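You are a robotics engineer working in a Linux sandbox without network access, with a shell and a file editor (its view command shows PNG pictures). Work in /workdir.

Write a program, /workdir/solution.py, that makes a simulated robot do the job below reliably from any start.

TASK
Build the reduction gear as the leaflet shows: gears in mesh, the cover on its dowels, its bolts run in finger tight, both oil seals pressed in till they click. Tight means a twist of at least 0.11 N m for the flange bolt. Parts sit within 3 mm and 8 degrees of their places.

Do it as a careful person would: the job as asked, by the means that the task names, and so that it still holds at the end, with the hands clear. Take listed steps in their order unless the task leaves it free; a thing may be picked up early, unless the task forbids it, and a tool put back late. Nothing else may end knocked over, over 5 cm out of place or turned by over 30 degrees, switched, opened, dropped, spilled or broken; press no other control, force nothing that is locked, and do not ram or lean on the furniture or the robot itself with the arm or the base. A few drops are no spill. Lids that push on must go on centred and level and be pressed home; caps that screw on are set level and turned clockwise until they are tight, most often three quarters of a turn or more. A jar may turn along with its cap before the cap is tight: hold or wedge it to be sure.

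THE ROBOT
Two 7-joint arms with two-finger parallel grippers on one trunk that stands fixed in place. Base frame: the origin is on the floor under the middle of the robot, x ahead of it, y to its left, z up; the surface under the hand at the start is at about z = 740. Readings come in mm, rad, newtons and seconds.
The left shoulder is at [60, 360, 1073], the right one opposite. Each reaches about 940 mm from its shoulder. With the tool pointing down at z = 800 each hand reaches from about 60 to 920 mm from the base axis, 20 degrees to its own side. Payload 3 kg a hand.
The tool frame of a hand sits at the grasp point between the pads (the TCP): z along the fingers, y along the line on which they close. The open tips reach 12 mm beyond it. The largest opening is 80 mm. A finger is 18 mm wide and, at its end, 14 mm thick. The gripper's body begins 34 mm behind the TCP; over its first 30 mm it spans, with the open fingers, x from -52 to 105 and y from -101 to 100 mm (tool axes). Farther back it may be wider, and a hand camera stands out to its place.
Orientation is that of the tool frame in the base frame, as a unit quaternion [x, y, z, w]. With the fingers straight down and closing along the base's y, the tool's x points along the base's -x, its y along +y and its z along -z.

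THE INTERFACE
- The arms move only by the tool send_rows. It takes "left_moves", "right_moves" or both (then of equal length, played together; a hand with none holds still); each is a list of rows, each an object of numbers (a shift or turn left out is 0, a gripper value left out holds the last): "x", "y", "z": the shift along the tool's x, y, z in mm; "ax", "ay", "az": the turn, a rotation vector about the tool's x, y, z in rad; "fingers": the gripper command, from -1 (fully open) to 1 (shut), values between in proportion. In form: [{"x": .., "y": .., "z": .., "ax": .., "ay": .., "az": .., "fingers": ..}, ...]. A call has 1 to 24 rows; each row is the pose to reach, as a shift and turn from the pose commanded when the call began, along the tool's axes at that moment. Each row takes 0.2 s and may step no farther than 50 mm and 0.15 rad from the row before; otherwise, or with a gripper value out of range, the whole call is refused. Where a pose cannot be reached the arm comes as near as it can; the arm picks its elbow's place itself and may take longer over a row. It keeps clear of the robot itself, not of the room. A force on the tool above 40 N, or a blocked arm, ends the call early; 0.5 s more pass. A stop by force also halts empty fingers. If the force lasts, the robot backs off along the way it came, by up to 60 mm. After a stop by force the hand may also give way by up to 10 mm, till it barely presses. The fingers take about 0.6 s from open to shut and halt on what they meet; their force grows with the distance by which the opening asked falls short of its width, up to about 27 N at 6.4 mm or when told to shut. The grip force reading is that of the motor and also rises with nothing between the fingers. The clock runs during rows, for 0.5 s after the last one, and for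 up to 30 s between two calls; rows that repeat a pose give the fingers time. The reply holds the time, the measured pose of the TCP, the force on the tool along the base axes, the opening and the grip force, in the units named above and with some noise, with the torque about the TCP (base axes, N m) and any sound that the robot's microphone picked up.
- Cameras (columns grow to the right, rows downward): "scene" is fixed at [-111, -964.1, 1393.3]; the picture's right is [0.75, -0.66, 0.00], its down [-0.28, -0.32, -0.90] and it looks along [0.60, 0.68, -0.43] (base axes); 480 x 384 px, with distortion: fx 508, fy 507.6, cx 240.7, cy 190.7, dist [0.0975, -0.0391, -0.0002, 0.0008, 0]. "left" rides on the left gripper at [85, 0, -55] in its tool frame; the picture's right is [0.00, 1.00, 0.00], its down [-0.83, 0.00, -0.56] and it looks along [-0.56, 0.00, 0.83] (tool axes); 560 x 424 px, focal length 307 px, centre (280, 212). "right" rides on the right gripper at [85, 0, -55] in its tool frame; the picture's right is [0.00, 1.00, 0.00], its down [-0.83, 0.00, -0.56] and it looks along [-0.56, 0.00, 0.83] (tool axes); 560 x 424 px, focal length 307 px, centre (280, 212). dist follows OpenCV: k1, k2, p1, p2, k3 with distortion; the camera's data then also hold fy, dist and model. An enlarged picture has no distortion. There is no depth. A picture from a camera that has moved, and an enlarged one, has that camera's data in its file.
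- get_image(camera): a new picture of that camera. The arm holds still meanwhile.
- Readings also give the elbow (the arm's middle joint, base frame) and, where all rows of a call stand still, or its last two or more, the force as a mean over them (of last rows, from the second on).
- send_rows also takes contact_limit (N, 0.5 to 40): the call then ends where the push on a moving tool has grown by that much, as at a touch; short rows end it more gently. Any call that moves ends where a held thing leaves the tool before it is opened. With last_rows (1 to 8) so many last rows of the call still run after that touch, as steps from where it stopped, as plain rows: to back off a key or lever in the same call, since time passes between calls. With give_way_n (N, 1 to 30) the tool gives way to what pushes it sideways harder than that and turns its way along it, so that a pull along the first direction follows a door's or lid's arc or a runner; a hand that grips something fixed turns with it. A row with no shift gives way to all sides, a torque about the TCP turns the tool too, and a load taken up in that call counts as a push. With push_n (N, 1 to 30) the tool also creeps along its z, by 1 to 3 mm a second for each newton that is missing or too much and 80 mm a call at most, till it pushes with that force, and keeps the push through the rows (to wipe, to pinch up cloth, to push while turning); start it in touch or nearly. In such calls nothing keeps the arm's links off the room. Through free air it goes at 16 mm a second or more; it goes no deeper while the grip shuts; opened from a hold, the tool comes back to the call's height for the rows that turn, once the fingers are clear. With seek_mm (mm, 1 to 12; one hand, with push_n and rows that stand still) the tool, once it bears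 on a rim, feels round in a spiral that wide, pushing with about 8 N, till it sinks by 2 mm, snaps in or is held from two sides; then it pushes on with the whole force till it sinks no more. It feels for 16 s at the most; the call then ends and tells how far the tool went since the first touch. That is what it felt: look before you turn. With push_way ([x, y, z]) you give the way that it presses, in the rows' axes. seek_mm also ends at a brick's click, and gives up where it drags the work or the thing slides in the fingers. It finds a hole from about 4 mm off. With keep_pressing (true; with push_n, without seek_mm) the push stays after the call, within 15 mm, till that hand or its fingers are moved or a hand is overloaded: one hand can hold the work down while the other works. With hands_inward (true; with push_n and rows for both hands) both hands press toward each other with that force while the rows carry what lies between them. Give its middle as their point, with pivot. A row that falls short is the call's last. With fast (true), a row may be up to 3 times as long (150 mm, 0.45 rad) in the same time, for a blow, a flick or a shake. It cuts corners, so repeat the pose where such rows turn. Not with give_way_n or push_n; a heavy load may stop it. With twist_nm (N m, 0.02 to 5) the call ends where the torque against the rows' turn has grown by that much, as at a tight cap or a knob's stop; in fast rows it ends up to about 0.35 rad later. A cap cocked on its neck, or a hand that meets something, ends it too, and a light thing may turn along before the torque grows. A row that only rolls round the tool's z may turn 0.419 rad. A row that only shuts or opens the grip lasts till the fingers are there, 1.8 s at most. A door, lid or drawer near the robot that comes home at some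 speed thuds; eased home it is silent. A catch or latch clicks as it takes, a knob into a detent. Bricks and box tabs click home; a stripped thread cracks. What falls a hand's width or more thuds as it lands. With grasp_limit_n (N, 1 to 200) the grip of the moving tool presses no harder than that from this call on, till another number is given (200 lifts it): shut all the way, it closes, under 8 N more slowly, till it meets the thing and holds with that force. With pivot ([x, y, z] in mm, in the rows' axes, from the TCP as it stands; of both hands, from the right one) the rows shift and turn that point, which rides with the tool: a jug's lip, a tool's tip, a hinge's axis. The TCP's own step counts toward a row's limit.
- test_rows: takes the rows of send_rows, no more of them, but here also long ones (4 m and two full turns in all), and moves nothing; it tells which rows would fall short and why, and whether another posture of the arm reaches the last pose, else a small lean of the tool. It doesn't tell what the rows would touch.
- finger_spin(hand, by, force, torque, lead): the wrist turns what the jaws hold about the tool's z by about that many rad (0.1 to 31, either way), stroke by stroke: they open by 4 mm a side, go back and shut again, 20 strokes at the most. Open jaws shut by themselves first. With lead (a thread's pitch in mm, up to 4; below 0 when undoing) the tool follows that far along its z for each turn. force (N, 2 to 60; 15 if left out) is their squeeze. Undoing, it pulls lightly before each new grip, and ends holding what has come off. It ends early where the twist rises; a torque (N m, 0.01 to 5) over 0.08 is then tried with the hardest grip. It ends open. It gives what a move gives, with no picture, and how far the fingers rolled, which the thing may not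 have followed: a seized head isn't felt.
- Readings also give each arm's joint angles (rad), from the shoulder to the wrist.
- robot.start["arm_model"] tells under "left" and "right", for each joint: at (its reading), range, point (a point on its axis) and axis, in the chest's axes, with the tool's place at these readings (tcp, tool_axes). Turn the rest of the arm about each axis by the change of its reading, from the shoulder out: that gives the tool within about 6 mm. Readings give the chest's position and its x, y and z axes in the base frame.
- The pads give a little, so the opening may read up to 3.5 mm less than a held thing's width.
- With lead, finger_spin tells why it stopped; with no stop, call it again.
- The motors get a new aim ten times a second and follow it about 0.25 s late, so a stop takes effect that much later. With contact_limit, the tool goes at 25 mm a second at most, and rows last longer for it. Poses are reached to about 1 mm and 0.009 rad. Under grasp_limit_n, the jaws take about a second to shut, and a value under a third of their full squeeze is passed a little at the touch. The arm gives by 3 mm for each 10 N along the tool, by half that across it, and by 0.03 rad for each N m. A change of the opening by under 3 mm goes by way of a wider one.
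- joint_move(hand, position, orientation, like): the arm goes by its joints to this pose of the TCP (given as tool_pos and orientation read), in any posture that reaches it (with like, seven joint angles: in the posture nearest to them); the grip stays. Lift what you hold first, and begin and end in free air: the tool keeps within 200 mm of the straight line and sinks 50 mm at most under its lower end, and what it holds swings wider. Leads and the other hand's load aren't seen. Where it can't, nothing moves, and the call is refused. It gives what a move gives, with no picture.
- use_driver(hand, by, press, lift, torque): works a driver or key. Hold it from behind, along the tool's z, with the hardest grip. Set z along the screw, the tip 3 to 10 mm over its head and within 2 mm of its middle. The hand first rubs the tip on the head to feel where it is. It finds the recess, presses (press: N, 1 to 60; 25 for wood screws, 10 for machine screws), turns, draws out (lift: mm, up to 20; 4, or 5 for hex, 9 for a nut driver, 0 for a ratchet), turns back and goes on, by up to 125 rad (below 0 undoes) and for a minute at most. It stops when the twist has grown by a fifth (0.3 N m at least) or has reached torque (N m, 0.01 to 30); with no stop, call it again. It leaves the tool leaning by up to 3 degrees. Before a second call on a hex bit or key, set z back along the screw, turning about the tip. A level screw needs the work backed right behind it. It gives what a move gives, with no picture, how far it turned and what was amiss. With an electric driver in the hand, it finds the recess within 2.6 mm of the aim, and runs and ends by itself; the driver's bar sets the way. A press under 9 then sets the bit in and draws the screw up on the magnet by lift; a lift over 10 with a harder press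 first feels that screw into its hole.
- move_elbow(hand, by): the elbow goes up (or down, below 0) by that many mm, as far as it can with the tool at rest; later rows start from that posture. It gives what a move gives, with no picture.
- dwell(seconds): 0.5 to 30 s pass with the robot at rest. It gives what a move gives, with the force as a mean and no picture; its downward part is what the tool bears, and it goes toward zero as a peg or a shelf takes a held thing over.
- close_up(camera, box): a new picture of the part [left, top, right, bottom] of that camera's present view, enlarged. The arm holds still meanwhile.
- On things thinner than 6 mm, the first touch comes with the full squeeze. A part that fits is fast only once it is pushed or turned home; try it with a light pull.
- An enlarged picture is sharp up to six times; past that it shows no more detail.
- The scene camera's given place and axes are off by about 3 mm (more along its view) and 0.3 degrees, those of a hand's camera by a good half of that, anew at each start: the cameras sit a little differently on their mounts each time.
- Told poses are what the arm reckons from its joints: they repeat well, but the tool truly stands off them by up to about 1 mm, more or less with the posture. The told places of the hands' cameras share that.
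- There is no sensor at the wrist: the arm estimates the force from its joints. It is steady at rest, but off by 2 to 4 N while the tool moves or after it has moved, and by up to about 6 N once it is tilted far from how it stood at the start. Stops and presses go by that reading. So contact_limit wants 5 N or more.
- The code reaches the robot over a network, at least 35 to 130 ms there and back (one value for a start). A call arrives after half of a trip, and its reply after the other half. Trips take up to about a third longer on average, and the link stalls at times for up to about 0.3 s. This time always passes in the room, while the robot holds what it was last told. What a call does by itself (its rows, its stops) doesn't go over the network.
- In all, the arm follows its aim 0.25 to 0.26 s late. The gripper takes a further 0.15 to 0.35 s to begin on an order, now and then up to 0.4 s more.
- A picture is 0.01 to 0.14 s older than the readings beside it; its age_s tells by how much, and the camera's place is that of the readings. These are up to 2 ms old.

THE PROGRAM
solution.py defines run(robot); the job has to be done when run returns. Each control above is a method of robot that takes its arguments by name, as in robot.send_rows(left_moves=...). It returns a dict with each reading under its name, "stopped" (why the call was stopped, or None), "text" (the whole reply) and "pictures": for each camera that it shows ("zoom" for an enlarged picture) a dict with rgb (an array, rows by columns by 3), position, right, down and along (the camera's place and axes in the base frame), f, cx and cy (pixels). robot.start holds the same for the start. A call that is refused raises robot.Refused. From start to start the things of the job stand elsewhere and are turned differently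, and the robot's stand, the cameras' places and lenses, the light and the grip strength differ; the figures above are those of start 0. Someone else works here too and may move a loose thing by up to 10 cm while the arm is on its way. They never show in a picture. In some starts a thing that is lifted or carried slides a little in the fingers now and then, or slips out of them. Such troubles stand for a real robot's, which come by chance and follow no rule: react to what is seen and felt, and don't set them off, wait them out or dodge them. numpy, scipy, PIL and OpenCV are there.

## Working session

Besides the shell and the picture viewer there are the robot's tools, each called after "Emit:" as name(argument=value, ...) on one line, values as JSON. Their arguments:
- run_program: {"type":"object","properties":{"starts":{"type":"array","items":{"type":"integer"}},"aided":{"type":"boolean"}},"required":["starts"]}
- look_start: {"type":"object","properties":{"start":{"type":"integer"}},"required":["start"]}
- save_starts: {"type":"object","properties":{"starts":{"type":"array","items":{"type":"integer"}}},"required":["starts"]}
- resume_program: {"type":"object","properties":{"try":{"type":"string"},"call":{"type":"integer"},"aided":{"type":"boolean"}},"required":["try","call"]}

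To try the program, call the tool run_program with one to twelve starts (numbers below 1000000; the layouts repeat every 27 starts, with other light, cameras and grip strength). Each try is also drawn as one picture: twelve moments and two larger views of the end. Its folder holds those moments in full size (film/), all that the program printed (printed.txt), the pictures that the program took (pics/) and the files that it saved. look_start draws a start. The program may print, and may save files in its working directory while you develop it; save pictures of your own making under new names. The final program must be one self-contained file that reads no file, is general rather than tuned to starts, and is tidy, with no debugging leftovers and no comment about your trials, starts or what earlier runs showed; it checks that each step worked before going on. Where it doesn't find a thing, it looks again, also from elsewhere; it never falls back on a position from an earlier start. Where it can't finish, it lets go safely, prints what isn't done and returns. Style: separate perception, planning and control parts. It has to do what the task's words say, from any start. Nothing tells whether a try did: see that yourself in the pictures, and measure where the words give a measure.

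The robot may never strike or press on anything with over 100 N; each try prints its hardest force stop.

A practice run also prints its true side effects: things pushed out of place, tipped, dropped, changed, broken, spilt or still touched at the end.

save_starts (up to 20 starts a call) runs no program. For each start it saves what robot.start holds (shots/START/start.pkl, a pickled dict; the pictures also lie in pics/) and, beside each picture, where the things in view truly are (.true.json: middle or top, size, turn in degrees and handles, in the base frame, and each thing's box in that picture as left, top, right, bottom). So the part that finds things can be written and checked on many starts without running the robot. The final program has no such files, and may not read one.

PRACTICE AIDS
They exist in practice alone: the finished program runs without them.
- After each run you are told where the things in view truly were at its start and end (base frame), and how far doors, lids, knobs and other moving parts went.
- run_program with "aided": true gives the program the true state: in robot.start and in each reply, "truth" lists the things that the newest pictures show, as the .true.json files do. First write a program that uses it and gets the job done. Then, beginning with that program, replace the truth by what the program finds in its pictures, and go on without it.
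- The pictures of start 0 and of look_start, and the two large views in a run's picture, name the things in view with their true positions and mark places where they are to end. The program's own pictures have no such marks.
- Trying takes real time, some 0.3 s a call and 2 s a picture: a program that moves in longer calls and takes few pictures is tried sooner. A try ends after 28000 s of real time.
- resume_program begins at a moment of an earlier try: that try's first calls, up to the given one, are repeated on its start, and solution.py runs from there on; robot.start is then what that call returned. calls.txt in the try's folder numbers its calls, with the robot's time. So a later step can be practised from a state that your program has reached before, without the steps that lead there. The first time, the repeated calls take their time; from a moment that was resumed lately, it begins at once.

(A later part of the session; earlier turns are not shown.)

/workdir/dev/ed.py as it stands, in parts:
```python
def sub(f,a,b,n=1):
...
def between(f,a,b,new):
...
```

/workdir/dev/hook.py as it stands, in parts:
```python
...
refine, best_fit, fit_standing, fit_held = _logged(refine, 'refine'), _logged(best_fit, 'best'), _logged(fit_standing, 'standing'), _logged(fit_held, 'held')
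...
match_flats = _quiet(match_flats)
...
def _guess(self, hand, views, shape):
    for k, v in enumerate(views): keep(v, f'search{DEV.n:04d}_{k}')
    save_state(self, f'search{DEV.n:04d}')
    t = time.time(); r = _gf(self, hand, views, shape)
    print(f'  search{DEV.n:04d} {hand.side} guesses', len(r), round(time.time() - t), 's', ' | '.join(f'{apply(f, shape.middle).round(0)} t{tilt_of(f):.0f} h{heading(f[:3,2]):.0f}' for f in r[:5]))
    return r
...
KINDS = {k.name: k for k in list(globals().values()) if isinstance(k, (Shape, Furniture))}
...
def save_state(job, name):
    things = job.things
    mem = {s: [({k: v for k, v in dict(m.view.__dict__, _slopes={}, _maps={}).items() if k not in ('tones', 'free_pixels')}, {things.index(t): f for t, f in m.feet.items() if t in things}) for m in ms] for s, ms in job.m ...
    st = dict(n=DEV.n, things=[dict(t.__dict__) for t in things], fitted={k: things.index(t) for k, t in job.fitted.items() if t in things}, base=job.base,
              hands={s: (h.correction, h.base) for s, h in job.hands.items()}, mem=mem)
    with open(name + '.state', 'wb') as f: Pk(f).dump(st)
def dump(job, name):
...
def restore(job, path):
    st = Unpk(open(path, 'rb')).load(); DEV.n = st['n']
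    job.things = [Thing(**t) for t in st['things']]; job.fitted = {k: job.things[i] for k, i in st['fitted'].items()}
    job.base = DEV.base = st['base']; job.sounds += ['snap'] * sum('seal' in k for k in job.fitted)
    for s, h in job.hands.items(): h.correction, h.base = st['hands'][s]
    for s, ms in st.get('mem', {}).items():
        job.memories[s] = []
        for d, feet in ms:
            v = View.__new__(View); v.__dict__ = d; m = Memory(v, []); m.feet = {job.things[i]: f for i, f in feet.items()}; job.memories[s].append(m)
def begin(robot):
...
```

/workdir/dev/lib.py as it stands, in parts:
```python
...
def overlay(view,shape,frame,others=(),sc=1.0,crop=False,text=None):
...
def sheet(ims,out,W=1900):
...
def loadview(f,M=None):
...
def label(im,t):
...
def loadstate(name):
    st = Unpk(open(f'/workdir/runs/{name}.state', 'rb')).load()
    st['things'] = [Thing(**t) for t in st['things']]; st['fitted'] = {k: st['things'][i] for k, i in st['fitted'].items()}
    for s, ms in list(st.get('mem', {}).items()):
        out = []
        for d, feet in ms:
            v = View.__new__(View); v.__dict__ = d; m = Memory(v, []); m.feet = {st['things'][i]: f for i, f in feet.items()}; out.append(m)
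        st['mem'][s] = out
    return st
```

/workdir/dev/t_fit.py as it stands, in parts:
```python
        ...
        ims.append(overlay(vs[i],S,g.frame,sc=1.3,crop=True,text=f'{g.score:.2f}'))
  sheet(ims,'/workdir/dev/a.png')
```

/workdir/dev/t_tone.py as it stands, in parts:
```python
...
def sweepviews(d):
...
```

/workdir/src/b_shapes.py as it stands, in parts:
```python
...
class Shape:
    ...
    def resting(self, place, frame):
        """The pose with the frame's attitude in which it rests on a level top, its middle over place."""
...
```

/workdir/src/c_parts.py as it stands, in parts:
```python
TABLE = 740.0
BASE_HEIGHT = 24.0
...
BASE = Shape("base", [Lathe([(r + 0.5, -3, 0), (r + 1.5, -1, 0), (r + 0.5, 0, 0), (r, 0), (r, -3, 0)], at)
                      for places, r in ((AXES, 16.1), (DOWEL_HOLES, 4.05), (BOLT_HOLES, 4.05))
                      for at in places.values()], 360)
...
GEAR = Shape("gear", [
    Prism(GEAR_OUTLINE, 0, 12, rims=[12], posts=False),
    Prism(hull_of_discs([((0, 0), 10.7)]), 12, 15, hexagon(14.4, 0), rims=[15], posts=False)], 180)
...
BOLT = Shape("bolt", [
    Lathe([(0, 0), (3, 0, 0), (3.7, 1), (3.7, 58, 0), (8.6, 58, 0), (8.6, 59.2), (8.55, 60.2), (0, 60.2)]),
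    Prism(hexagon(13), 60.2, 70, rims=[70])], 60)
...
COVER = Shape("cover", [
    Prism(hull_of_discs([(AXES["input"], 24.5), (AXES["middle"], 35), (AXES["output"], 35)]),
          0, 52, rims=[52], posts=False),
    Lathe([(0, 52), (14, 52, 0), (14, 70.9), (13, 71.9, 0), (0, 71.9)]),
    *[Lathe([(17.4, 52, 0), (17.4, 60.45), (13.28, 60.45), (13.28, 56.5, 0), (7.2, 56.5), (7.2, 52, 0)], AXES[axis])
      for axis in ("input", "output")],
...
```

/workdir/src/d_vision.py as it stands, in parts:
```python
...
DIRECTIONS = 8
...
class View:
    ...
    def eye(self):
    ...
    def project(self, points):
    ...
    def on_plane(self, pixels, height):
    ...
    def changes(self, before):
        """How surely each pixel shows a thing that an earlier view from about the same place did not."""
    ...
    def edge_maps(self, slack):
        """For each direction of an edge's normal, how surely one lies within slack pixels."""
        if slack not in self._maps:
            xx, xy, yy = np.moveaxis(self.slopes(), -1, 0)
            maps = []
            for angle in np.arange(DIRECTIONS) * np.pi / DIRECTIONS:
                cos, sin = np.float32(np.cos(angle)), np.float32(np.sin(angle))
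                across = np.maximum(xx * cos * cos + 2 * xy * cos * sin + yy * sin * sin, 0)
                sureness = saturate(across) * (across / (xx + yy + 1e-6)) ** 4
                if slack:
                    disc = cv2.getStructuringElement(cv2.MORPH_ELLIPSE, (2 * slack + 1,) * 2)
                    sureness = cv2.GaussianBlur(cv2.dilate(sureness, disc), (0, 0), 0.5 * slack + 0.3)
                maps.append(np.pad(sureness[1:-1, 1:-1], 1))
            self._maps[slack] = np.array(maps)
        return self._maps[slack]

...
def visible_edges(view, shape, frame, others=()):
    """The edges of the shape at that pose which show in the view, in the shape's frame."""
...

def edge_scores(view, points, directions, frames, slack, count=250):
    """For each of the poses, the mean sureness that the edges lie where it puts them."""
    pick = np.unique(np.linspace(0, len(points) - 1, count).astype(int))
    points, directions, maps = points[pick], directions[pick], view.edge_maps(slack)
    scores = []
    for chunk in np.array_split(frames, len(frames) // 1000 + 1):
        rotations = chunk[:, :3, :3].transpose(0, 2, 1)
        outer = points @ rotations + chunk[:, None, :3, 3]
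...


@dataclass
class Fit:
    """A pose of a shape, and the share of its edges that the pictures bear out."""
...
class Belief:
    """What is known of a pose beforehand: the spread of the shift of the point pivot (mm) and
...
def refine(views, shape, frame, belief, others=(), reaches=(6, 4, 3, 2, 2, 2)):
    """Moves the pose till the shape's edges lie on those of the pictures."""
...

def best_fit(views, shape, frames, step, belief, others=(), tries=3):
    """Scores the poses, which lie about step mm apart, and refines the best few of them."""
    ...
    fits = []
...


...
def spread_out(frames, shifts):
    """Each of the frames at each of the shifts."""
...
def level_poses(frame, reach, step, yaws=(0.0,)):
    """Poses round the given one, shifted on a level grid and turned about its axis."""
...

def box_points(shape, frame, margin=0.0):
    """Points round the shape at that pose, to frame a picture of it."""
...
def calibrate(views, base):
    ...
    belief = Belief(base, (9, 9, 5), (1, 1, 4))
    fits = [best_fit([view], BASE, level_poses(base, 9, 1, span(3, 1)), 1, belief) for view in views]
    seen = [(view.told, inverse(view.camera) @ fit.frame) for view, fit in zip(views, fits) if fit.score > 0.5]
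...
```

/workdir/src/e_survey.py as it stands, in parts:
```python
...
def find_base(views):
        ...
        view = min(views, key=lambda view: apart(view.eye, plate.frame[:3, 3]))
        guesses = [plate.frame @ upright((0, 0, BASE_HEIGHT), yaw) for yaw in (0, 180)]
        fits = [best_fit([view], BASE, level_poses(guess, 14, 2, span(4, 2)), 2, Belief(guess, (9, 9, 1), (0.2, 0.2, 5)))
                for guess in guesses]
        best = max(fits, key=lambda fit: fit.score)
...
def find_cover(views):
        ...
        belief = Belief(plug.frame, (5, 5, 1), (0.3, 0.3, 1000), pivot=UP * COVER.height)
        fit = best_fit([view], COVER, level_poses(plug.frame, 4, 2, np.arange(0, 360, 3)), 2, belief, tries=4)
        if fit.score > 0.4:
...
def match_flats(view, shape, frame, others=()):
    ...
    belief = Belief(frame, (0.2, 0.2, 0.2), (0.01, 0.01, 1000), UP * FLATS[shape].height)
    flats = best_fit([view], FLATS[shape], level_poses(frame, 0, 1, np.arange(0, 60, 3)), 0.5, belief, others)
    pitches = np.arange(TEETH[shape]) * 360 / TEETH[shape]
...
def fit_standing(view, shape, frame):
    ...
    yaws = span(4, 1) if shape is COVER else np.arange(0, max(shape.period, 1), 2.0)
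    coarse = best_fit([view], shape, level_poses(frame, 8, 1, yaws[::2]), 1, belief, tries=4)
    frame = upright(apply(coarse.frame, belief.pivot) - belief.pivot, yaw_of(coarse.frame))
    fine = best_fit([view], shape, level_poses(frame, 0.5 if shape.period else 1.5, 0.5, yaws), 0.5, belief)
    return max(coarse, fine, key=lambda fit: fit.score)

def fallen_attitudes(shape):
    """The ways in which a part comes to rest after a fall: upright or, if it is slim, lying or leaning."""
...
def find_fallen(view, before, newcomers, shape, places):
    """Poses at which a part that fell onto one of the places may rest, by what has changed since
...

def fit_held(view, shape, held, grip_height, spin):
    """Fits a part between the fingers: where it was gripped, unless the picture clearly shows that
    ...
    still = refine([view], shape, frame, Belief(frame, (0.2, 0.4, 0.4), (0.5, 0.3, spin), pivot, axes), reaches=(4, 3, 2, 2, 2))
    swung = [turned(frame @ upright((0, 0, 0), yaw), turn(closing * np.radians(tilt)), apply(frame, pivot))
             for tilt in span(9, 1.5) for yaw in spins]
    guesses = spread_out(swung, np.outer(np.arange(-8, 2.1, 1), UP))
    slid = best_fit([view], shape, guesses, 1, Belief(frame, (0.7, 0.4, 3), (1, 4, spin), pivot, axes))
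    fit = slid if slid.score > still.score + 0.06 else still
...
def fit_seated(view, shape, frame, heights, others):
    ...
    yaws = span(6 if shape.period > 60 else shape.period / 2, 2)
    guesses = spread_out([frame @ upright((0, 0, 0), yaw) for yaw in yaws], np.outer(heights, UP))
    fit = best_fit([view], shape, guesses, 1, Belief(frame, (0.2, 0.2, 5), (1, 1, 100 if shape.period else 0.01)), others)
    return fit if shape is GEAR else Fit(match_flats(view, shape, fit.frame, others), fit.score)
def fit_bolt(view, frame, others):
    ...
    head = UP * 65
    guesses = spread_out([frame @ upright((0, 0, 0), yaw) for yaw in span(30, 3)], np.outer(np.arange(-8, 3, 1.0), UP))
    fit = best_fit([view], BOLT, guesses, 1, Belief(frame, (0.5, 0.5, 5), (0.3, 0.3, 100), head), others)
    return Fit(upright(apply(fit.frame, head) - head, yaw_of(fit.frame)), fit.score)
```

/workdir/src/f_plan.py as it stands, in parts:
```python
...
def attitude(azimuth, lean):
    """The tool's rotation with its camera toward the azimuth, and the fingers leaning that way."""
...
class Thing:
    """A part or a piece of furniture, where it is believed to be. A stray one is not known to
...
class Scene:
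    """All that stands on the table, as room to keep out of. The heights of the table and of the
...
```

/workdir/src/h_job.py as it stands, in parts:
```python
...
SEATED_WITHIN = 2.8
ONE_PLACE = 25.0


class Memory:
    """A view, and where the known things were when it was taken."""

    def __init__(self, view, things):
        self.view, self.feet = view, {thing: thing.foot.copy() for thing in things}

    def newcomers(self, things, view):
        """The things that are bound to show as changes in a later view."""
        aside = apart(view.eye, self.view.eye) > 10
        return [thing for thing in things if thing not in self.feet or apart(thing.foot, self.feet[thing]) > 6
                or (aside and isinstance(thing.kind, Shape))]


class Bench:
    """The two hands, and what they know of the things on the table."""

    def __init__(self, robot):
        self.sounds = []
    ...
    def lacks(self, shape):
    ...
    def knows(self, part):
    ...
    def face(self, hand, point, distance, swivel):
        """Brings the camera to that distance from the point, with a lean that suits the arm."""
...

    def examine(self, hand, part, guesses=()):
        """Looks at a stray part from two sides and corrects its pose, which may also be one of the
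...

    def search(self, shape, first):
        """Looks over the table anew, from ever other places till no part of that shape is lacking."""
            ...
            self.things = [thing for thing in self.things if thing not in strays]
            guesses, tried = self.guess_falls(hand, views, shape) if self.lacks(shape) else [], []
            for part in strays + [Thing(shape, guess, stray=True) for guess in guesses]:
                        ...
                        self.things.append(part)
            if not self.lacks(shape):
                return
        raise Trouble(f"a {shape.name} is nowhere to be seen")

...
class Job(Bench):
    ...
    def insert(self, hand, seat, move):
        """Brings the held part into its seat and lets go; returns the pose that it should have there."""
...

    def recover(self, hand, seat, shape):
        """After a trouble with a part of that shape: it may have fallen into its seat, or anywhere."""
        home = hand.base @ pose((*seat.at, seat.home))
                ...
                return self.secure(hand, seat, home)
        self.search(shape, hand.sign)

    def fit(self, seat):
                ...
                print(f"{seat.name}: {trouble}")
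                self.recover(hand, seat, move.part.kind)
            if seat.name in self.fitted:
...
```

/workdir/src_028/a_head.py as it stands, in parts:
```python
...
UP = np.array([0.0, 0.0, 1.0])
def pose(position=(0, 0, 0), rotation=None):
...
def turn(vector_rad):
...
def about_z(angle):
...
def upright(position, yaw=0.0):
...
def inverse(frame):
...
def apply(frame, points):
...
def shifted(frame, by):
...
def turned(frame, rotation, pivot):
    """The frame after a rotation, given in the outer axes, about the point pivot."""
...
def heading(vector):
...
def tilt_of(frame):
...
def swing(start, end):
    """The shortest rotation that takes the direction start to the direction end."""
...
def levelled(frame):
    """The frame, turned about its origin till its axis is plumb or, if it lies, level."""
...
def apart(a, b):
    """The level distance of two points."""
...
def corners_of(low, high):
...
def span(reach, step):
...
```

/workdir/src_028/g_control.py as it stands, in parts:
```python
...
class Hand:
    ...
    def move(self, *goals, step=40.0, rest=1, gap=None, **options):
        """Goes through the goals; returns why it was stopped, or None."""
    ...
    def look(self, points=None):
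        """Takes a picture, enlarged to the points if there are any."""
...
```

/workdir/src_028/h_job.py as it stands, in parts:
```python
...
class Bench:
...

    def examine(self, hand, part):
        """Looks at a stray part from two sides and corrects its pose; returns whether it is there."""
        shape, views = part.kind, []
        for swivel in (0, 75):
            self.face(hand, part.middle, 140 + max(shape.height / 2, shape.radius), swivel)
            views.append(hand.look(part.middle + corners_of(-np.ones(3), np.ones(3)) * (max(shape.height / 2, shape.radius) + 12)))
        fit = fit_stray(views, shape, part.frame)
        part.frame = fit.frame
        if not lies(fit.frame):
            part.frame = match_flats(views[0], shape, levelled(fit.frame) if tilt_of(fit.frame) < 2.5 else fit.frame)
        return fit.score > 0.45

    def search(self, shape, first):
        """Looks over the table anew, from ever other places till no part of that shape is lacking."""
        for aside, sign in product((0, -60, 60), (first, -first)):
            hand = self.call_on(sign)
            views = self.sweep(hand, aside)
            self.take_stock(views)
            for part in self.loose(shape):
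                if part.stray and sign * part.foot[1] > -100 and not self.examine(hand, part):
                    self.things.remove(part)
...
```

```bash
cd /workdir && cat > /tmp/e2.py <<'EOF'
import sys; sys.path.insert(0,'/workdir/dev')
from ed import *
D,E,H='d_vision.py','e_survey.py','h_job.py'
sub(D,'''        """For each direction of an edge's normal, how surely one lies within slack pixels."""''','''        """How surely an edge lies within slack pixels: a map for each direction of its normal, one under the other."""''')
sub(D,'self._maps[slack] = np.array(maps)','self._maps[slack] = np.vstack(maps)')
between(D,'def edge_scores(','@dataclass\nclass Fit','''def edge_scores(view, points, directions, frames, shifts, slack):
    """For each of the poses at each of the shifts, the mean sureness that the edges lie where it puts them."""
    pick = np.unique(np.linspace(0, len(points) - 1, 250 if len(shifts) < 500 else 100).astype(int))
    moves = np.float32(shifts @ view.camera[:3, :3]).T[:, :, None]
    (left, top), height, scores = np.float32(view.centre), len(view.rgb), []
    for frame in frames:
        outer = apply(frame, points[pick])
        normals = view.normals(outer, directions[pick] @ frame[:3, :3].T)
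        bins = np.round(np.arctan2(normals[:, 1], normals[:, 0]) * DIRECTIONS / np.pi) % DIRECTIONS
        x, y, z = moves + np.float32(apply(inverse(view.camera), outer)).T[:, None]
        scale = view.focal / np.maximum(z, 1)
        rows = np.clip(top + y * scale, 0, height - 1) + np.float32(bins * height)
        scores.append(cv2.remap(view.edge_maps(slack), left + x * scale, rows, cv2.INTER_NEAREST).mean(axis=1))
    return np.array(scores)


''')
between(D,'def best_fit(','def box_points(','''def best_fit(views, shape, frames, shifts, step, belief, others=(), tries=3):
    """Scores each of the poses at each of the shifts, which lie about step mm apart, and refines the best few."""
    scores = np.zeros((len(frames), len(shifts)))
    for view in views:
        points, directions = visible_edges(view, shape, belief.frame, others)
        if len(points) >= 12:
            slack = int(0.4 * step * view.scale(apply(belief.frame, belief.pivot)))
            scores += edge_scores(view, points, directions, frames, shifts, slack)
    marks = [(0, 0, 0), (0, 0, shape.height), (shape.radius * bool(shape.period), 0, 0)]
    fits, tried = [], []
    for index in np.argsort(-scores, axis=None)[:3000]:
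        frame = shifted(frames[index // len(shifts)], shifts[index % len(shifts)])
        if all(np.linalg.norm(apply(frame, marks) - other, axis=1).max() >= 2.5 * step for other in tried):
            fits.append(refine(views, shape, frame, belief, others))
            tried.append(apply(frame, marks))
        if len(fits) == tries:
            break
    return max(fits, key=lambda fit: fit.score)


def level_shifts(reach, step):
    return np.array([(x, y, 0) for x in span(reach, step) for y in span(reach, step) if np.hypot(x, y) <= reach + step / 2])


def spun(frame, yaws):
    """The frame, turned about its axis by each of the yaws."""
    return [frame @ upright((0, 0, 0), yaw) for yaw in yaws]


''')
sub(D,'level_poses(base, 9, 1, span(3, 1)), 1','spun(base, span(3, 1)), level_shifts(9, 1), 1')
sub(E,'''        fits = [best_fit([view], BASE, level_poses(guess, 14, 2, span(4, 2)), 2, Belief(guess, (9, 9, 1), (0.2, 0.2, 5)))
                for guess in guesses]''','''        fits = [best_fit([view], BASE, spun(guess, span(4, 2)), level_shifts(14, 2), 2,
                         Belief(guess, (9, 9, 1), (0.2, 0.2, 5))) for guess in guesses]''')
sub(E,'guesses = [plate.frame @ upright((0, 0, BASE_HEIGHT), yaw) for yaw in (0, 180)]','guesses = spun(shifted(plate.frame, BASE_HEIGHT * UP), (0, 180))')
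sub(E,'level_poses(plug.frame, 4, 2, np.arange(0, 360, 3)), 2','spun(plug.frame, range(0, 360, 3)), level_shifts(4, 2), 2')
sub(E,'level_poses(frame, 0, 1, np.arange(0, 60, 3)), 0.5','spun(frame, range(0, 60, 3)), level_shifts(0, 1), 0.5')
sub(E,'level_poses(frame, 8, 1, yaws[::2]), 1','spun(frame, yaws[::2]), level_shifts(8, 1), 1')
sub(E,'level_poses(frame, 0.5 if shape.period else 1.5, 0.5, yaws), 0.5','spun(frame, yaws), level_shifts(0.5 if shape.period else 1.5, 0.5), 0.5')
between(E,'def fallen_attitudes(','def fit_held(','''def find_fallen(view, before, excused, shape, places):
    """Those of the places where something of about that size has turned up since the earlier view.
    excused holds the corners of the things that are known to have come or gone."""
    mask, pixels, found = view.changes(before).astype(np.float32), view.project(places), []
    for corners in excused:
        cv2.fillConvexPoly(mask, cv2.convexHull(np.round(view.project(corners)).astype(np.int32)), 0)
    blur = 0.55 * shape.size * view.scale(view.on_plane(view.centre, TABLE))
    density = cv2.GaussianBlur(cv2.morphologyEx(mask, cv2.MORPH_OPEN, np.ones((2, 2))), (0, 0), blur)
    for row, column in np.argwhere((density > 0.04) & (density == cv2.dilate(density, np.ones((21, 21))))):
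        in_line = places[np.abs(pixels - (column, row)).max(axis=1) < 2]
        if len(in_line):
            found.append(Fit(pose(in_line[in_line[:, 2].argmax()] - shape.middle), density[row, column]))
    return found


def fallen_attitudes(shape):
    """Rotations near one of which a part comes to rest: upright or, if it is slim, lying or leaning."""
    if not shape.slim:
        return [about_z(yaw) for yaw in range(0, 360 if shape is COVER else 1, 15)]
    return [swing(UP, turn((0, np.radians(tilt), 0)) @ UP @ about_z(angle)) for tilt, count in
            ((0, 1), (28, 6), (56, 10), (84, 12), (112, 12)) for angle in np.arange(count) * 360 / count]


def fit_stray(views, shape, guess):
    """Fits a part in two close views. It rests near the guess, but at any height and maybe in any attitude."""
    shape, middle, fits = shape.rough, apply(guess, shape.middle), []
    shifts = np.vstack([level_shifts(min(8 + shape.size / 3, 21), 3) + height * UP for height in span(24, 3)])
    tilts = [turned(frame, turn(np.radians(tilt)), shape.middle) for frame in spun(np.eye(4), span(7, 3.5) if shape.period else [0])
             for tilt in level_shifts(18, np.clip(180 / shape.size, 4.5, 9))]
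    for rotation in [guess[:3, :3], *fallen_attitudes(shape)]:
        belief = Belief(pose(middle - rotation @ shape.middle, rotation), (15,) * 3, (20,) * 3, shape.middle)
        fits.append(best_fit(views, shape, belief.frame @ np.array(tilts), shifts, 3, belief))
        if fits[0].score > 0.6:
            break
    best = max(fits, key=lambda fit: fit.score)
    return refine(views, shape, best.frame, Belief(best.frame, (5,) * 3, (10,) * 3, shape.middle))


''')
sub(E,'''    swung = [turned(frame @ upright((0, 0, 0), yaw), turn(closing * np.radians(tilt)), apply(frame, pivot))
             for tilt in span(9, 1.5) for yaw in spins]
    guesses = spread_out(swung, np.outer(np.arange(-8, 2.1, 1), UP))
    slid = best_fit([view], shape, guesses, 1, Belief(frame, (0.7, 0.4, 3), (1, 4, spin), pivot, axes))''','''    swung = [turned(guess, turn(closing * np.radians(tilt)), apply(frame, pivot))
             for tilt in span(9, 1.5) for guess in spun(frame, spins)]
    slid = best_fit([view], shape, swung, np.outer(range(-8, 3), UP), 1, Belief(frame, (0.7, 0.4, 3), (1, 4, spin), pivot, axes))''')
sub(E,'''    guesses = spread_out([frame @ upright((0, 0, 0), yaw) for yaw in yaws], np.outer(heights, UP))
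    fit = best_fit([view], shape, guesses, 1, Belief(frame, (0.2, 0.2, 5), (1, 1, 100 if shape.period else 0.01)), others)''','''    belief = Belief(frame, (0.2, 0.2, 5), (1, 1, 100 if shape.period else 0.01))
    fit = best_fit([view], shape, spun(frame, yaws), np.outer(heights, UP), 1, belief, others)''')
sub(E,'''    guesses = spread_out([frame @ upright((0, 0, 0), yaw) for yaw in span(30, 3)], np.outer(np.arange(-8, 3, 1.0), UP))
    fit = best_fit([view], BOLT, guesses, 1, Belief(frame, (0.5, 0.5, 5), (0.3, 0.3, 100), head), others)''','''    belief = Belief(frame, (0.5, 0.5, 5), (0.3, 0.3, 100), head)
    fit = best_fit([view], BOLT, spun(frame, span(30, 3)), np.outer(range(-8, 3), UP), 1, belief, others)''')

between(H,'class Memory:','class Bench:','''class Memory:
    """A view, and the known things as they were when it was taken."""

    def __init__(self, view, things):
        self.view, self.things = view, [replace(thing) for thing in things]

    def excused(self, things, view):
        """The things that are bound to show as changes in a later view."""
        def missing(thing, others):
            return not any(other.kind is thing.kind and apart(other.foot, thing.foot) < 6 for other in others)

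        aside = apart(view.eye, self.view.eye) > 10
        return ([thing for thing in things if missing(thing, self.things) or (aside and isinstance(thing.kind, Shape))]
                + [thing for thing in self.things if thing.rack and missing(thing, things)])


''')
between(H,'    def examine(self','    def search(','''    def examine(self, hand, part):
        """Looks at a stray part from two sides and corrects its pose; returns whether it is there."""
        shape, views = part.kind, []
        for swivel in (0, 75):
            self.face(hand, part.middle, 140 + shape.size, swivel)
            views.append(hand.look(part.middle + corners_of(-np.ones(3), np.ones(3)) * (shape.size + 14)))
        fit = fit_stray(views, shape, part.frame)
        part.frame = levelled(fit.frame) if tilt_of(fit.frame) < 2.5 else fit.frame
        if shape is GEAR:
            part.frame = match_flats(views[0], shape, part.frame)
        return fit.score > 0.42

    def guess_falls(self, hand, views, shape):
        """Where the views suggest that a part has fallen, the likeliest first."""
        places, fits = Scene(self.things).tops() + min(shape.radius, shape.height / 2) * UP, []
        for view, memory in zip(views, self.memories[hand.sign]):
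            fits += find_fallen(view, memory.view, Scene(memory.excused(self.things, view)).corners, shape, places)
        return [Thing(shape, fit.frame, stray=True) for fit in sorted(fits, key=lambda fit: -fit.score)]

''')
between(H,'            guesses, tried = self.guess_falls','            if not self.lacks(shape):\n                return\n        raise','''            tried = []
            for part in strays + self.guess_falls(hand, views, shape):
                untried = len(tried) < len(strays) + 3 and all(apart(part.middle, place) > 15 for place in tried)
                if untried and self.lacks(shape) and not self.knows(part):
                    tried.append(part.middle)
                    if self.examine(hand, part) and not self.knows(part):
                        self.things.append(part)
''')
sub(H,'ONE_PLACE = 25.0\n','')
sub(H,'''    def recover(self, hand, seat, shape):
        """After a trouble with a part of that shape: it may have fallen into its seat, or anywhere."""''','''    def recover(self, hand, seat, part):
        """After a trouble with the part: it may have fallen into its seat, back to where it was, or anywhere."""''')
sub(H,'''        self.search(shape, hand.sign)
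''','''        if self.lacks(part.kind):
            self.things.append(replace(part, stray=True))
        self.search(part.kind, hand.sign)
''')
sub(H,'self.recover(hand, seat, move.part.kind)','self.recover(hand, seat, move.part)')
K='/workdir/dev/hook.py'
sub(K,"{things.index(t): f for t, f in m.feet.items() if t in things})","[dict(t.__dict__) for t in m.things])")
sub(K,"m = Memory(v, []); m.feet = {job.things[i]: f for i, f in feet.items()}; job","m = Memory(v, [Thing(**t) for t in feet]); job")
sub('/workdir/dev/lib.py',"m = Memory(v, []); m.feet = {st['things'][i]: f for i, f in feet.items()}; out","m = Memory(v, [Thing(**t) for t in feet]); out")
sub(K,"""f'{apply(f, shape.middle).round(0)} t{tilt_of(f):.0f} h{heading(f[:3,2]):.0f}' for f in r[:5]""","""f'{f.middle.round(0)}' for f in r[:6]""")
EOF
python /tmp/e2.py && python dev/t_names.py && cd dev && cat > t_stray.py <<'EOF'
from lib import *
from t_tone import sweepviews
for run in sys.argv[1:]:
    st=loadstate(f'{run}/dropped')
    V=[loadview(f'/workdir/runs/{run}/sweep{s}_{k}.pkl') for s in ('left','right') for k in range(4)]
    R,st0=sweepviews(f'/workdir/runs/{run}')
    tops=Scene(st['things']).tops();out=[]
    d=[x for x in glob.glob(f'/workdir/runs/0[23]*_{run[4:]}') if os.path.exists(x+'/close.json')][0]
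    for c in json.load(open(d+'/close.json')):
        shape=KINDS[c['shape']];F=[]
        if not shape.slim: out.append(None);continue
        for k in (range(4) if c['centre'][1]>-20 else range(4,8)):
            F+=find_fallen(V[k],R[k],Scene(Memory(R[k],st0['things']).excused(st['things'],V[k])).corners,shape,tops+min(shape.radius,shape.height/2)*UP)
        F.sort(key=lambda f:-f.score)
        near=[(i,f) for i,f in enumerate(F) if apart(apply(f.frame,shape.middle),c['centre'])<25]
        print(run[-2:],len(out),shape.name,c['centre'],len(F),' | '.join(f"#{i} {f.score:.2f} {(apply(f.frame,shape.middle)-c['centre']).round(0)}" for i,f in near[:3]),flush=True)
        out.append(near[0][1].frame if near else None)
    pickle.dump(out,open(d+'/guesses.pkl','wb'))
EOF
python t_stray.py 028_start35 028_start36 028_start39 028_start40
```

```text
unused ['run']
unused local edges {'eye'}
unused local matches {'score'}
longest line 143 lines >120: 31
35 1 long pinion shaft [786.0, 135.0, 760.0] 13 #2 0.44 [  4. -21.  -6.] | #5 0.30 [ 6.  3. -6.]
35 2 short pinion shaft [785.0, -48.0, 773.0] 28 #0 0.78 [-5.  2.  5.] | #1 0.72 [1. 2. 5.]
35 3 output shaft [944.0, 58.0, 748.0] 12 #6 0.25 [2. 4. 2.]
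35 6 dowel [721.0, 40.0, 754.0] 33 #22 0.46 [-1. -2.  0.] | #24 0.41 [-1. -2.  0.]
35 7 dowel [741.0, -22.0, 768.0] 36 #12 0.60 [ 5.  4. -0.] | #21 0.49 [ 3. -8. -0.]
35 8 bolt [785.0, 31.0, 768.0] 14 #3 0.45 [  5. -15.   5.]
35 9 bolt [801.0, -153.0, 750.0] 19 #6 0.31 [19. 11. -1.] | #7 0.31 [ 9. -3. -1.] | #8 0.23 [ 7. -5. -1.]
35 10 sleeve [654.0, -403.0, 747.0] 57 #20 0.82 [-2. -3.  0.] | #35 0.61 [ 4. -1.  0.]
36 1 long pinion shaft [786.0, 31.0, 772.0] 8 #0 0.64 [-6.  9.  6.] | #1 0.51 [0. 9. 6.]
36 2 short pinion shaft [871.0, 218.0, 752.0] 15 #3 0.51 [-3. -2.  2.] | #6 0.42 [-1.  0.  2.]
36 3 output shaft [840.0, 106.0, 756.0] 8 #4 0.26 [-6.  2.  5.]
36 5 sleeve [763.0, -209.0, 781.0] 27 #10 0.92 [ 1. -5.  0.] | #13 0.85 [-1.  7.  0.] | #15 0.68 [-3.  7.  0.]
36 7 dowel [756.0, 31.0, 773.0] 26 #0 0.91 [10. 11. -5.] | #2 0.88 [12.  7. -5.]
36 8 dowel [719.0, -40.0, 754.0] 24 #13 0.46 [-5. -2.  1.] | #14 0.44 [-3. -2.  1.]
36 9 bolt [845.0, 46.0, 757.0] 8 
39 1 long pinion shaft [851.0, 126.0, 752.0] 11 #4 0.34 [-17.   6.   2.]
39 2 short pinion shaft [786.0, 24.0, 773.0] 21 #0 0.86 [-14.  10.   5.] | #1 0.76 [-6. 12.  5.]
39 3 output shaft [784.0, 153.0, 757.0] 12 
39 5 sleeve [756.0, -103.0, 757.0] 44 #24 0.67 [-2. -3.  1.] | #26 0.66 [ 6. -1.  1.] | #27 0.63 [-6. -3.  1.]
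39 7 dowel [781.0, 65.0, 778.0] 34 #1 0.96 [  1. -23. -10.] | #4 0.88 [  5. -21. -10.]
39 8 dowel [661.0, -45.0, 744.0] 33 #15 0.57 [-3. -3.  0.] | #23 0.40 [-1. -3.  0.]
39 9 bolt [778.0, -107.0, 761.0] 17 #5 0.35 [ 0. 17. -2.] | #6 0.31 [-4. 13. -2.] | #9 0.17 [ -2. -13.  -2.]
40 1 long pinion shaft [637.0, 120.0, 753.0] 14 #1 0.32 [ -9. -12.   1.] | #3 0.27 [-11.  -6.  11.]
40 2 short pinion shaft [863.0, 101.0, 761.0] 22 #0 0.65 [-17.  -3.   3.]
40 3 output shaft [835.0, 104.0, 756.0] 14 #0 0.39 [ 9. -4.  5.]
40 5 sleeve [807.0, -184.0, 747.0] 60 #0 0.99 [-1.  2.  0.] | #1 0.99 [-5.  2.  0.] | #2 0.98 [-5.  0.  0.]
40 7 dowel [789.0, 34.0, 763.0] 35 #4 0.74 [-3.  0.  5.] | #7 0.66 [-1.  2.  5.]
40 8 dowel [714.0, -93.0, 754.0] 42 #19 0.48 [-4. -1.  1.] | #25 0.44 [-2. -1.  1.]
40 9 bolt [787.0, -110.0, 760.0] 19 #7 0.28 [-1. 20. 13.] | #8 0.27 [ 1. 22. 13.]
```

```bash
cd /workdir/dev && cat > t_close.py <<'EOF'
from lib import *
import time
ims=[]
for d in sys.argv[2:]:
    d='/workdir/runs/'+d
    G=pickle.load(open(d+'/guesses.pkl','rb'))
    for i,(c,g) in enumerate(zip(json.load(open(d+'/close.json')),G)):
        shape=KINDS[c['shape']];V=[loadview(f'{d}/close{i}_{k}.pkl') for k in range(2)]
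        if os.environ.get('ONLY') and shape.name not in os.environ['ONLY']: continue
        if g is None or apart(apply(g,shape.middle),c['centre'])>8+shape.size/3: g=upright(np.array(c['aim'])-shape.middle,c['yaw']+40)
        t=time.time();f=fit_stray(V,shape,g);t=time.time()-t
        m=apply(f.frame,shape.middle)
        txt=f"{d[-2:]}.{i} {shape.name[:12]} {f.score:.2f} t{tilt_of(f.frame):.0f}/{c['tilt']}"
        print(txt,'err',m-c['centre'],f'{t:.0f}s',flush=True)
        ims.append(label(cv2.resize(overlay(V[0],shape.rough,f.frame),None,fx=.55,fy=.55,interpolation=cv2.INTER_AREA),txt))
sheet(ims,sys.argv[1],1550)
EOF
export OMP_NUM_THREADS=1; (python t_close.py a.png 030_start35 031_start36) > /tmp/a.txt 2>&1 &
python t_close.py b.png 029_start39 032_start40; wait; cat /tmp/a.txt
```

```text
39.0 bearing 0.76 t0/0 err [ 0.09 -0.05  0.37] 1s
39.1 long pinion  0.60 t99/99 err [-0.39 -0.48  0.38] 54s
39.2 short pinion 0.48 t95/95 err [ 0.04  0.1  -0.64] 18s
39.3 output shaft 0.52 t77/77 err [ 0.73 -0.56  0.59] 55s
39.4 gear 0.67 t0/0 err [ 0.15 -0.24  0.76] 2s
39.5 sleeve 0.71 t0/0 err [0.31 0.07 0.4 ] 0s
39.6 cover 0.78 t0/0 err [3.37 4.92 0.28] 153s
39.7 dowel 0.76 t0/0 err [ 0.38 -0.41 -0.17] 0s
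39.8 dowel 0.72 t92/90 err [ 0.93 -0.42 -0.84] 7s
39.9 bolt 0.65 t65/65 err [ 0.42 -0.36  0.44] 29s
40.0 bearing 0.64 t3/0 err [-0.39  0.32 -0.4 ] 1s
40.1 long pinion  0.49 t101/99 err [-0.83 -0.72 -0.73] 56s
40.2 short pinion 0.45 t113/113 err [-0.46  0.44  1.02] 21s
40.3 output shaft 0.49 t92/90 err [ 0.02  0.57 -0.04] 41s
40.4 gear 0.67 t1/0 err [-0.51  0.47  0.69] 1s
40.5 sleeve 0.64 t0/0 err [0.08 0.04 0.03] 5s
40.6 cover 0.78 t1/0 err [4.78 2.55 1.12] 90s
40.7 dowel 0.57 t90/90 err [0.21 0.6  0.27] 4s
40.8 dowel 0.45 t126/90 err [ -0.68  -3.89 -10.25] 4s
40.9 bolt 0.59 t66/64 err [-0.28 -0.44  0.08] 18s
Still running in the background as job /tmp/bash_jobs.1000/77a58a7153d0 (pid 6574).
```

```bash
sleep 60; cat /tmp/a.txt; cat /tmp/bash_jobs.1000/77a58a7153d0/rc
```

```text
35.0 bearing 0.80 t0/0 err [ 0.18  0.91 -0.12] 0s
35.1 long pinion  0.55 t95/95 err [0.97 1.14 0.39] 54s
35.2 short pinion 0.46 t94/93 err [-1.01  0.08 -0.98] 20s
35.3 output shaft 0.63 t93/93 err [ 0.33  0.58 -0.23] 54s
35.4 gear 0.71 t0/0 err [-0.36  0.71  0.45] 3s
35.5 cover 0.76 t0/0 err [0.71 6.41 0.67] 152s
35.6 dowel 0.70 t90/90 err [-0.05  0.15 -0.46] 8s
35.7 dowel 0.45 t87/90 err [-0.97 -0.04 -1.2 ] 7s
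35.8 bolt 0.63 t90/90 err [-0.27  0.84  0.03] 30s
35.9 bolt 0.60 t79/79 err [-1.23  1.12 -1.66] 30s
35.10 sleeve 0.72 t0/0 err [-0.42 -0.23  0.19] 8s
36.0 bearing 0.80 t0/0 err [ 0.14  0.69 -0.04] 0s
36.1 long pinion  0.56 t97/98 err [-0.11  0.36 -0.3 ] 52s
36.2 short pinion 0.45 t105/106 err [ 0.2   0.09 -0.07] 12s
36.3 output shaft 0.60 t90/90 err [ 0.44  0.01 -0.71] 33s
36.4 gear 0.69 t0/0 err [0.15 0.72 0.69] 1s
36.5 sleeve 0.60 t0/180 err [-0.87  0.12  0.84] 0s
36.6 cover 0.77 t0/0 err [2.31 4.74 1.23] 88s
36.7 dowel 0.64 t20/20 err [ 0.04  0.69 -0.03] 4s
36.8 dowel 0.57 t91/90 err [-1.49  0.32 -1.5 ] 5s
36.9 bolt 0.62 t86/85 err [-0.05  0.15 -0.84] 19s
0
```

```bash
cd /workdir && cat > /tmp/e3.py <<'EOF'
import sys; sys.path.insert(0,'/workdir/dev')
from ed import *
D,E,H='d_vision.py','e_survey.py','h_job.py'
sub(E,'''    best = max(fits, key=lambda fit: fit.score)
    return refine(views, shape, best.frame, Belief(best.frame, (5,) * 3, (10,) * 3, shape.middle))
''','''    best = max(fits, key=lambda fit: fit.score * (apply(fit.frame, shape.body)[:, 2].min() > TABLE - 1.5))
    best = refine(views, shape, best.frame, Belief(best.frame, (5,) * 3, (10,) * 3, shape.middle))
    if tilt_of(best.frame) < 5 and best.frame[2, 3] < TABLE + 2.5:
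        best.frame = shape.resting(np.array([*apply(best.frame, shape.middle)[:2], TABLE]), best.frame)
    return best
''')
sub(H,'''        part.frame = levelled(fit.frame) if tilt_of(fit.frame) < 2.5 else fit.frame
        if shape is GEAR:
            part.frame = match_flats(views[0], shape, part.frame)
''','''        part.frame = match_flats(views[0], shape, fit.frame) if shape is GEAR else fit.frame
''')
EOF
python /tmp/e3.py; cd dev; export OMP_NUM_THREADS=1; (ONLY=dowel,bearing python t_close.py b.png 032_start40 > /tmp/b.txt 2>&1 &) ; timeout 500 python t_plan.py 10 9 14 2>&1 | tail -20; cat /tmp/b.txt; cd ..; dev/go.sh - 20
```

```text
10 0:L22 1:L26 2:L24 3:R28 4:R22 5:L24 6:L23 7:L37 8:L25 9:R80[detour sleeve [ 766. -319.]->[ 745. -225.] lean -15](5s) 9:R22 10:L22 11:L23 12:L23 13:L22 14:R35 15:R38 16:R38 17:R51 18:none 19:none 15
9 0:L22 1:L26 2:L24 3:L26 4:R22 5:L24 6:L23 7:L42 8:L27[detour gear [921. 385.]->[835. 405.] lean 32] 8:L27 9:R22 10:L22 11:L23 12:L23 13:L22 14:R35 15:R38 16:R38 17:R50 18:none 19:none 11
14 0:L22 1:L26 2:L24 3:R28 4:R22 5:L24 6:L23 7:L39 8:L29 9:R22 10:L22 11:L23 12:L23 13:L22 14:R35 15:R38 16:R38 17:R51 18:none 19:none 8
40.0 bearing 0.64 t0/0 err [-0.39  0.32  0.  ] 1s
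40.7 dowel 0.57 t90/90 err [0.21 0.6  0.27] 8s
40.8 dowel 0.50 t89/90 err [0.27 0.62 0.12] 8s
2351 solution.py
```

Emit:
run_program(starts=[37,41,42,43])

```text
start 37: the program ran to its end; ended at 1602 s after 921 calls; force stops 0; side effects: none; picture: runs/033_start37/film.png
truly, at the start (base frame, mm): shaft bearing middle [600.0, 128.0, 745.0], turned -61.0 degrees; shaft bearing middle [597.0, 41.0, 745.0], turned -117.0 degrees; shaft bearing middle [622.0, 212.0, 745.0], turned -85.0 degrees; shaft bearing middle [760.0, 157.0, 745.0], turned -117.0 degrees; shaft bearing middle [683.0, 177.0, 745.0], turned -71.0 degrees; shaft bearing middle [751.0, 246.0, 745.0], turned -103.0 degrees; long pinion shaft middle [839.0, 312.0, 788.0], turned -87.0 degrees; short pinion shaft middle [845.0, 188.0, 771.0], turned -87.0 degrees; output shaft middle [842.0, 250.0, 788.0], turned -87.0 degrees; large gear middle [605.0, 382.0, 747.0], turned -104.0 degrees; large gear middle [688.0, 412.0, 747.0], turned -79.0 degrees; spacer sleeve middle [766.0, -319.0, 747.0], turned -79.0 degrees; gear cover middle [846.0, -269.0, 776.0], turned -92.0 degrees; dowel pin middle [632.0, -179.0, 758.0], turned -122.0 degrees; dowel pin middle [609.0, -217.0, 758.0], turned -122.0 degrees; flange bolt middle [713.0, -308.0, 779.0], turned -91.0 degrees
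truly, at the end (base frame, mm): shaft bearing middle [790.0, 39.0, 807.0], turned -93.0 degrees; long pinion shaft middle [790.0, 39.0, 803.0], turned -102.0 degrees; output shaft middle [790.0, -38.0, 803.0], turned -110.0 degrees; gear cover middle [787.0, -5.0, 800.0], turned -90.0 degrees; dowel pin middle [790.0, 71.0, 764.0], turned -70.0 degrees; dowel pin middle [746.0, -20.0, 764.0], turned -125.0 degrees; flange bolt middle [828.0, 30.0, 792.0], turned 9.0 degrees; flange bolt middle [753.0, 30.0, 792.0], turned 17.0 degrees; flange bolt middle [790.0, -82.0, 792.0], turned 1.0 degrees; oil seal middle [790.0, 38.0, 826.0], turned -48.0 degrees; oil seal middle [790.0, -38.0, 826.0], turned 0.0 degrees; bolt holder middle [713.0, -356.0, 757.0], turned -91.0 degrees; dowel holder middle [620.0, -198.0, 746.0], turned -122.0 degrees; shaft holder middle [842.0, 250.0, 747.0], turned -87.0 degrees

start 41: the program ran to its end; ended at 1636 s after 967 calls; force stops 0; side effects: none; picture: runs/033_start41/film.png
truly, at the start (base frame, mm): shaft bearing middle [619.0, 83.0, 745.0], turned -104.0 degrees; shaft bearing middle [668.0, 140.0, 745.0], turned -99.0 degrees; shaft bearing middle [618.0, 218.0, 745.0], turned -98.0 degrees; shaft bearing middle [704.0, 206.0, 745.0], turned -79.0 degrees; shaft bearing middle [665.0, 315.0, 745.0], turned -76.0 degrees; shaft bearing middle [727.0, 317.0, 745.0], turned -68.0 degrees; long pinion shaft middle [869.0, 309.0, 788.0], turned -118.0 degrees; short pinion shaft middle [811.0, 199.0, 771.0], turned -118.0 degrees; output shaft middle [840.0, 254.0, 788.0], turned -118.0 degrees; large gear middle [590.0, 400.0, 747.0], turned -106.0 degrees; large gear middle [860.0, 402.0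, 747.0], turned -77.0 degrees; spacer sleeve middle [848.0, -413.0, 747.0], turned -79.0 degrees; gear cover middle [819.0, -232.0, 776.0], turned -90.0 degrees; dowel pin middle [614.0, -123.0, 758.0], turned -79.0 degrees; dowel pin middle [622.0, -166.0, 758.0], turned -79.0 degrees; flange bolt middle [729.0, -283.0, 779.0], turned -93.0 degrees
truly, at the end (base frame, mm): shaft bearing middle [790.0, 38.0, 807.0], turned -109.0 degrees; long pinion shaft middle [790.0, 38.0, 803.0], turned -142.0 degrees; output shaft middle [790.0, -38.0, 803.0], turned -143.0 degrees; gear cover middle [787.0, -6.0, 800.0], turned -90.0 degrees; dowel pin middle [790.0, 72.0, 764.0], turned -34.0 degrees; dowel pin middle [746.0, -20.0, 764.0], turned -83.0 degrees; flange bolt middle [828.0, 30.0, 792.0], turned 10.0 degrees; flange bolt middle [753.0, 30.0, 792.0], turned 16.0 degrees; flange bolt middle [790.0, -82.0, 792.0], turned 0.0 degrees; oil seal middle [790.0, 38.0, 826.0], turned -64.0 degrees; oil seal middle [790.0, -38.0, 826.0], turned -53.0 degrees; bolt holder middle [726.0, -331.0, 757.0], turned -93.0 degrees; dowel holder middle [618.0, -145.0, 746.0], turned -79.0 degrees; shaft holder middle [839.0, 254.0, 747.0], turned -118.0 degrees

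start 42: the program ran to its end; ended at 1599 s after 936 calls; force stops 0; side effects: none; picture: runs/033_start42/film.png
truly, at the start (base frame, mm): shaft bearing middle [632.0, 48.0, 745.0], turned -51.0 degrees; shaft bearing middle [684.0, 162.0, 745.0], turned -88.0 degrees; shaft bearing middle [588.0, 225.0, 745.0], turned -61.0 degrees; shaft bearing middle [711.0, 250.0, 745.0], turned -99.0 degrees; shaft bearing middle [624.0, 293.0, 745.0], turned -107.0 degrees; shaft bearing middle [616.0, 164.0, 745.0], turned -87.0 degrees; long pinion shaft middle [794.0, 308.0, 788.0], turned -84.0 degrees; short pinion shaft middle [807.0, 185.0, 771.0], turned -84.0 degrees; output shaft middle [800.0, 247.0, 788.0], turned -84.0 degrees; large gear middle [657.0, 429.0, 747.0], turned -128.0 degrees; large gear middle [909.0, 361.0, 747.0], turned -61.0 degrees; spacer sleeve middle [848.0, -419.0, 747.0], turned -97.0 degrees; gear cover middle [844.0, -263.0, 776.0], turned -88.0 degrees; dowel pin middle [618.0, -160.0, 758.0], turned -89.0 degrees; dowel pin middle [619.0, -204.0, 758.0], turned -89.0 degrees; flange bolt middle [716.0, -289.0, 779.0], turned -112.0 degrees
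truly, at the end (base frame, mm): shaft bearing middle [790.0, 39.0, 807.0], turned -75.0 degrees; long pinion shaft middle [790.0, 39.0, 803.0], turned -92.0 degrees; output shaft middle [790.0, -38.0, 803.0], turned -101.0 degrees; gear cover middle [787.0, -5.0, 800.0], turned -90.0 degrees; dowel pin middle [790.0, 72.0, 764.0], turned -34.0 degrees; dowel pin middle [746.0, -20.0, 764.0], turned -90.0 degrees; flange bolt middle [790.0, -82.0, 792.0], turned -62.0 degrees; flange bolt middle [753.0, 30.0, 792.0], turned -45.0 degrees; flange bolt middle [828.0, 30.0, 792.0], turned 9.0 degrees; oil seal middle [791.0, -38.0, 826.0], turned -22.0 degrees; oil seal middle [790.0, 39.0, 826.0], turned 2.0 degrees; bolt holder middle [698.0, -334.0, 757.0], turned -112.0 degrees; dowel holder middle [618.0, -182.0, 746.0], turned -89.0 degrees; shaft holder middle [800.0, 247.0, 747.0], turned -84.0 degrees

start 43: the program ran to its end; ended at 1608 s after 921 calls; force stops 0; side effects: none; picture: runs/033_start43/film.png
truly, at the start (base frame, mm): shaft bearing middle [641.0, 112.0, 745.0], turned -123.0 degrees; shaft bearing middle [700.0, 157.0, 745.0], turned -74.0 degrees; shaft bearing middle [624.0, 176.0, 745.0], turned -77.0 degrees; shaft bearing middle [711.0, 216.0, 745.0], turned -115.0 degrees; shaft bearing middle [585.0, 299.0, 745.0], turned -58.0 degrees; shaft bearing middle [735.0, 303.0, 745.0], turned -84.0 degrees; long pinion shaft middle [825.0, 324.0, 788.0], turned -102.0 degrees; short pinion shaft middle [799.0, 203.0, 771.0], turned -102.0 degrees; output shaft middle [812.0, 263.0, 788.0], turned -102.0 degrees; large gear middle [627.0, 370.0, 747.0], turned -88.0 degrees; large gear middle [711.0, 376.0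, 747.0], turned -69.0 degrees; spacer sleeve middle [747.0, -330.0, 747.0], turned -93.0 degrees; gear cover middle [881.0, -259.0, 776.0], turned -92.0 degrees; dowel pin middle [576.0, -52.0, 758.0], turned -96.0 degrees; dowel pin middle [572.0, -96.0, 758.0], turned -96.0 degrees; flange bolt middle [732.0, -177.0, 779.0], turned -75.0 degrees
truly, at the end (base frame, mm): shaft bearing middle [790.0, 38.0, 807.0], turned -84.0 degrees; long pinion shaft middle [790.0, 39.0, 803.0], turned -143.0 degrees; output shaft middle [790.0, -38.0, 803.0], turned -122.0 degrees; gear cover middle [786.0, -5.0, 800.0], turned -90.0 degrees; dowel pin middle [790.0, 71.0, 764.0], turned -124.0 degrees; dowel pin middle [746.0, -20.0, 764.0], turned -110.0 degrees; flange bolt middle [827.0, 30.0, 792.0], turned 8.0 degrees; flange bolt middle [753.0, 30.0, 792.0], turned 16.0 degrees; flange bolt middle [790.0, -82.0, 792.0], turned 0.0 degrees; oil seal middle [790.0, 38.0, 826.0], turned 2.0 degrees; oil seal middle [790.0, -38.0, 826.0], turned -27.0 degrees; bolt holder middle [744.0, -223.0, 757.0], turned -75.0 degrees; shaft holder middle [811.0, 264.0, 747.0], turned -102.0 degrees; dowel holder middle [574.0, -74.0, 746.0], turned -96.0 degrees
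```

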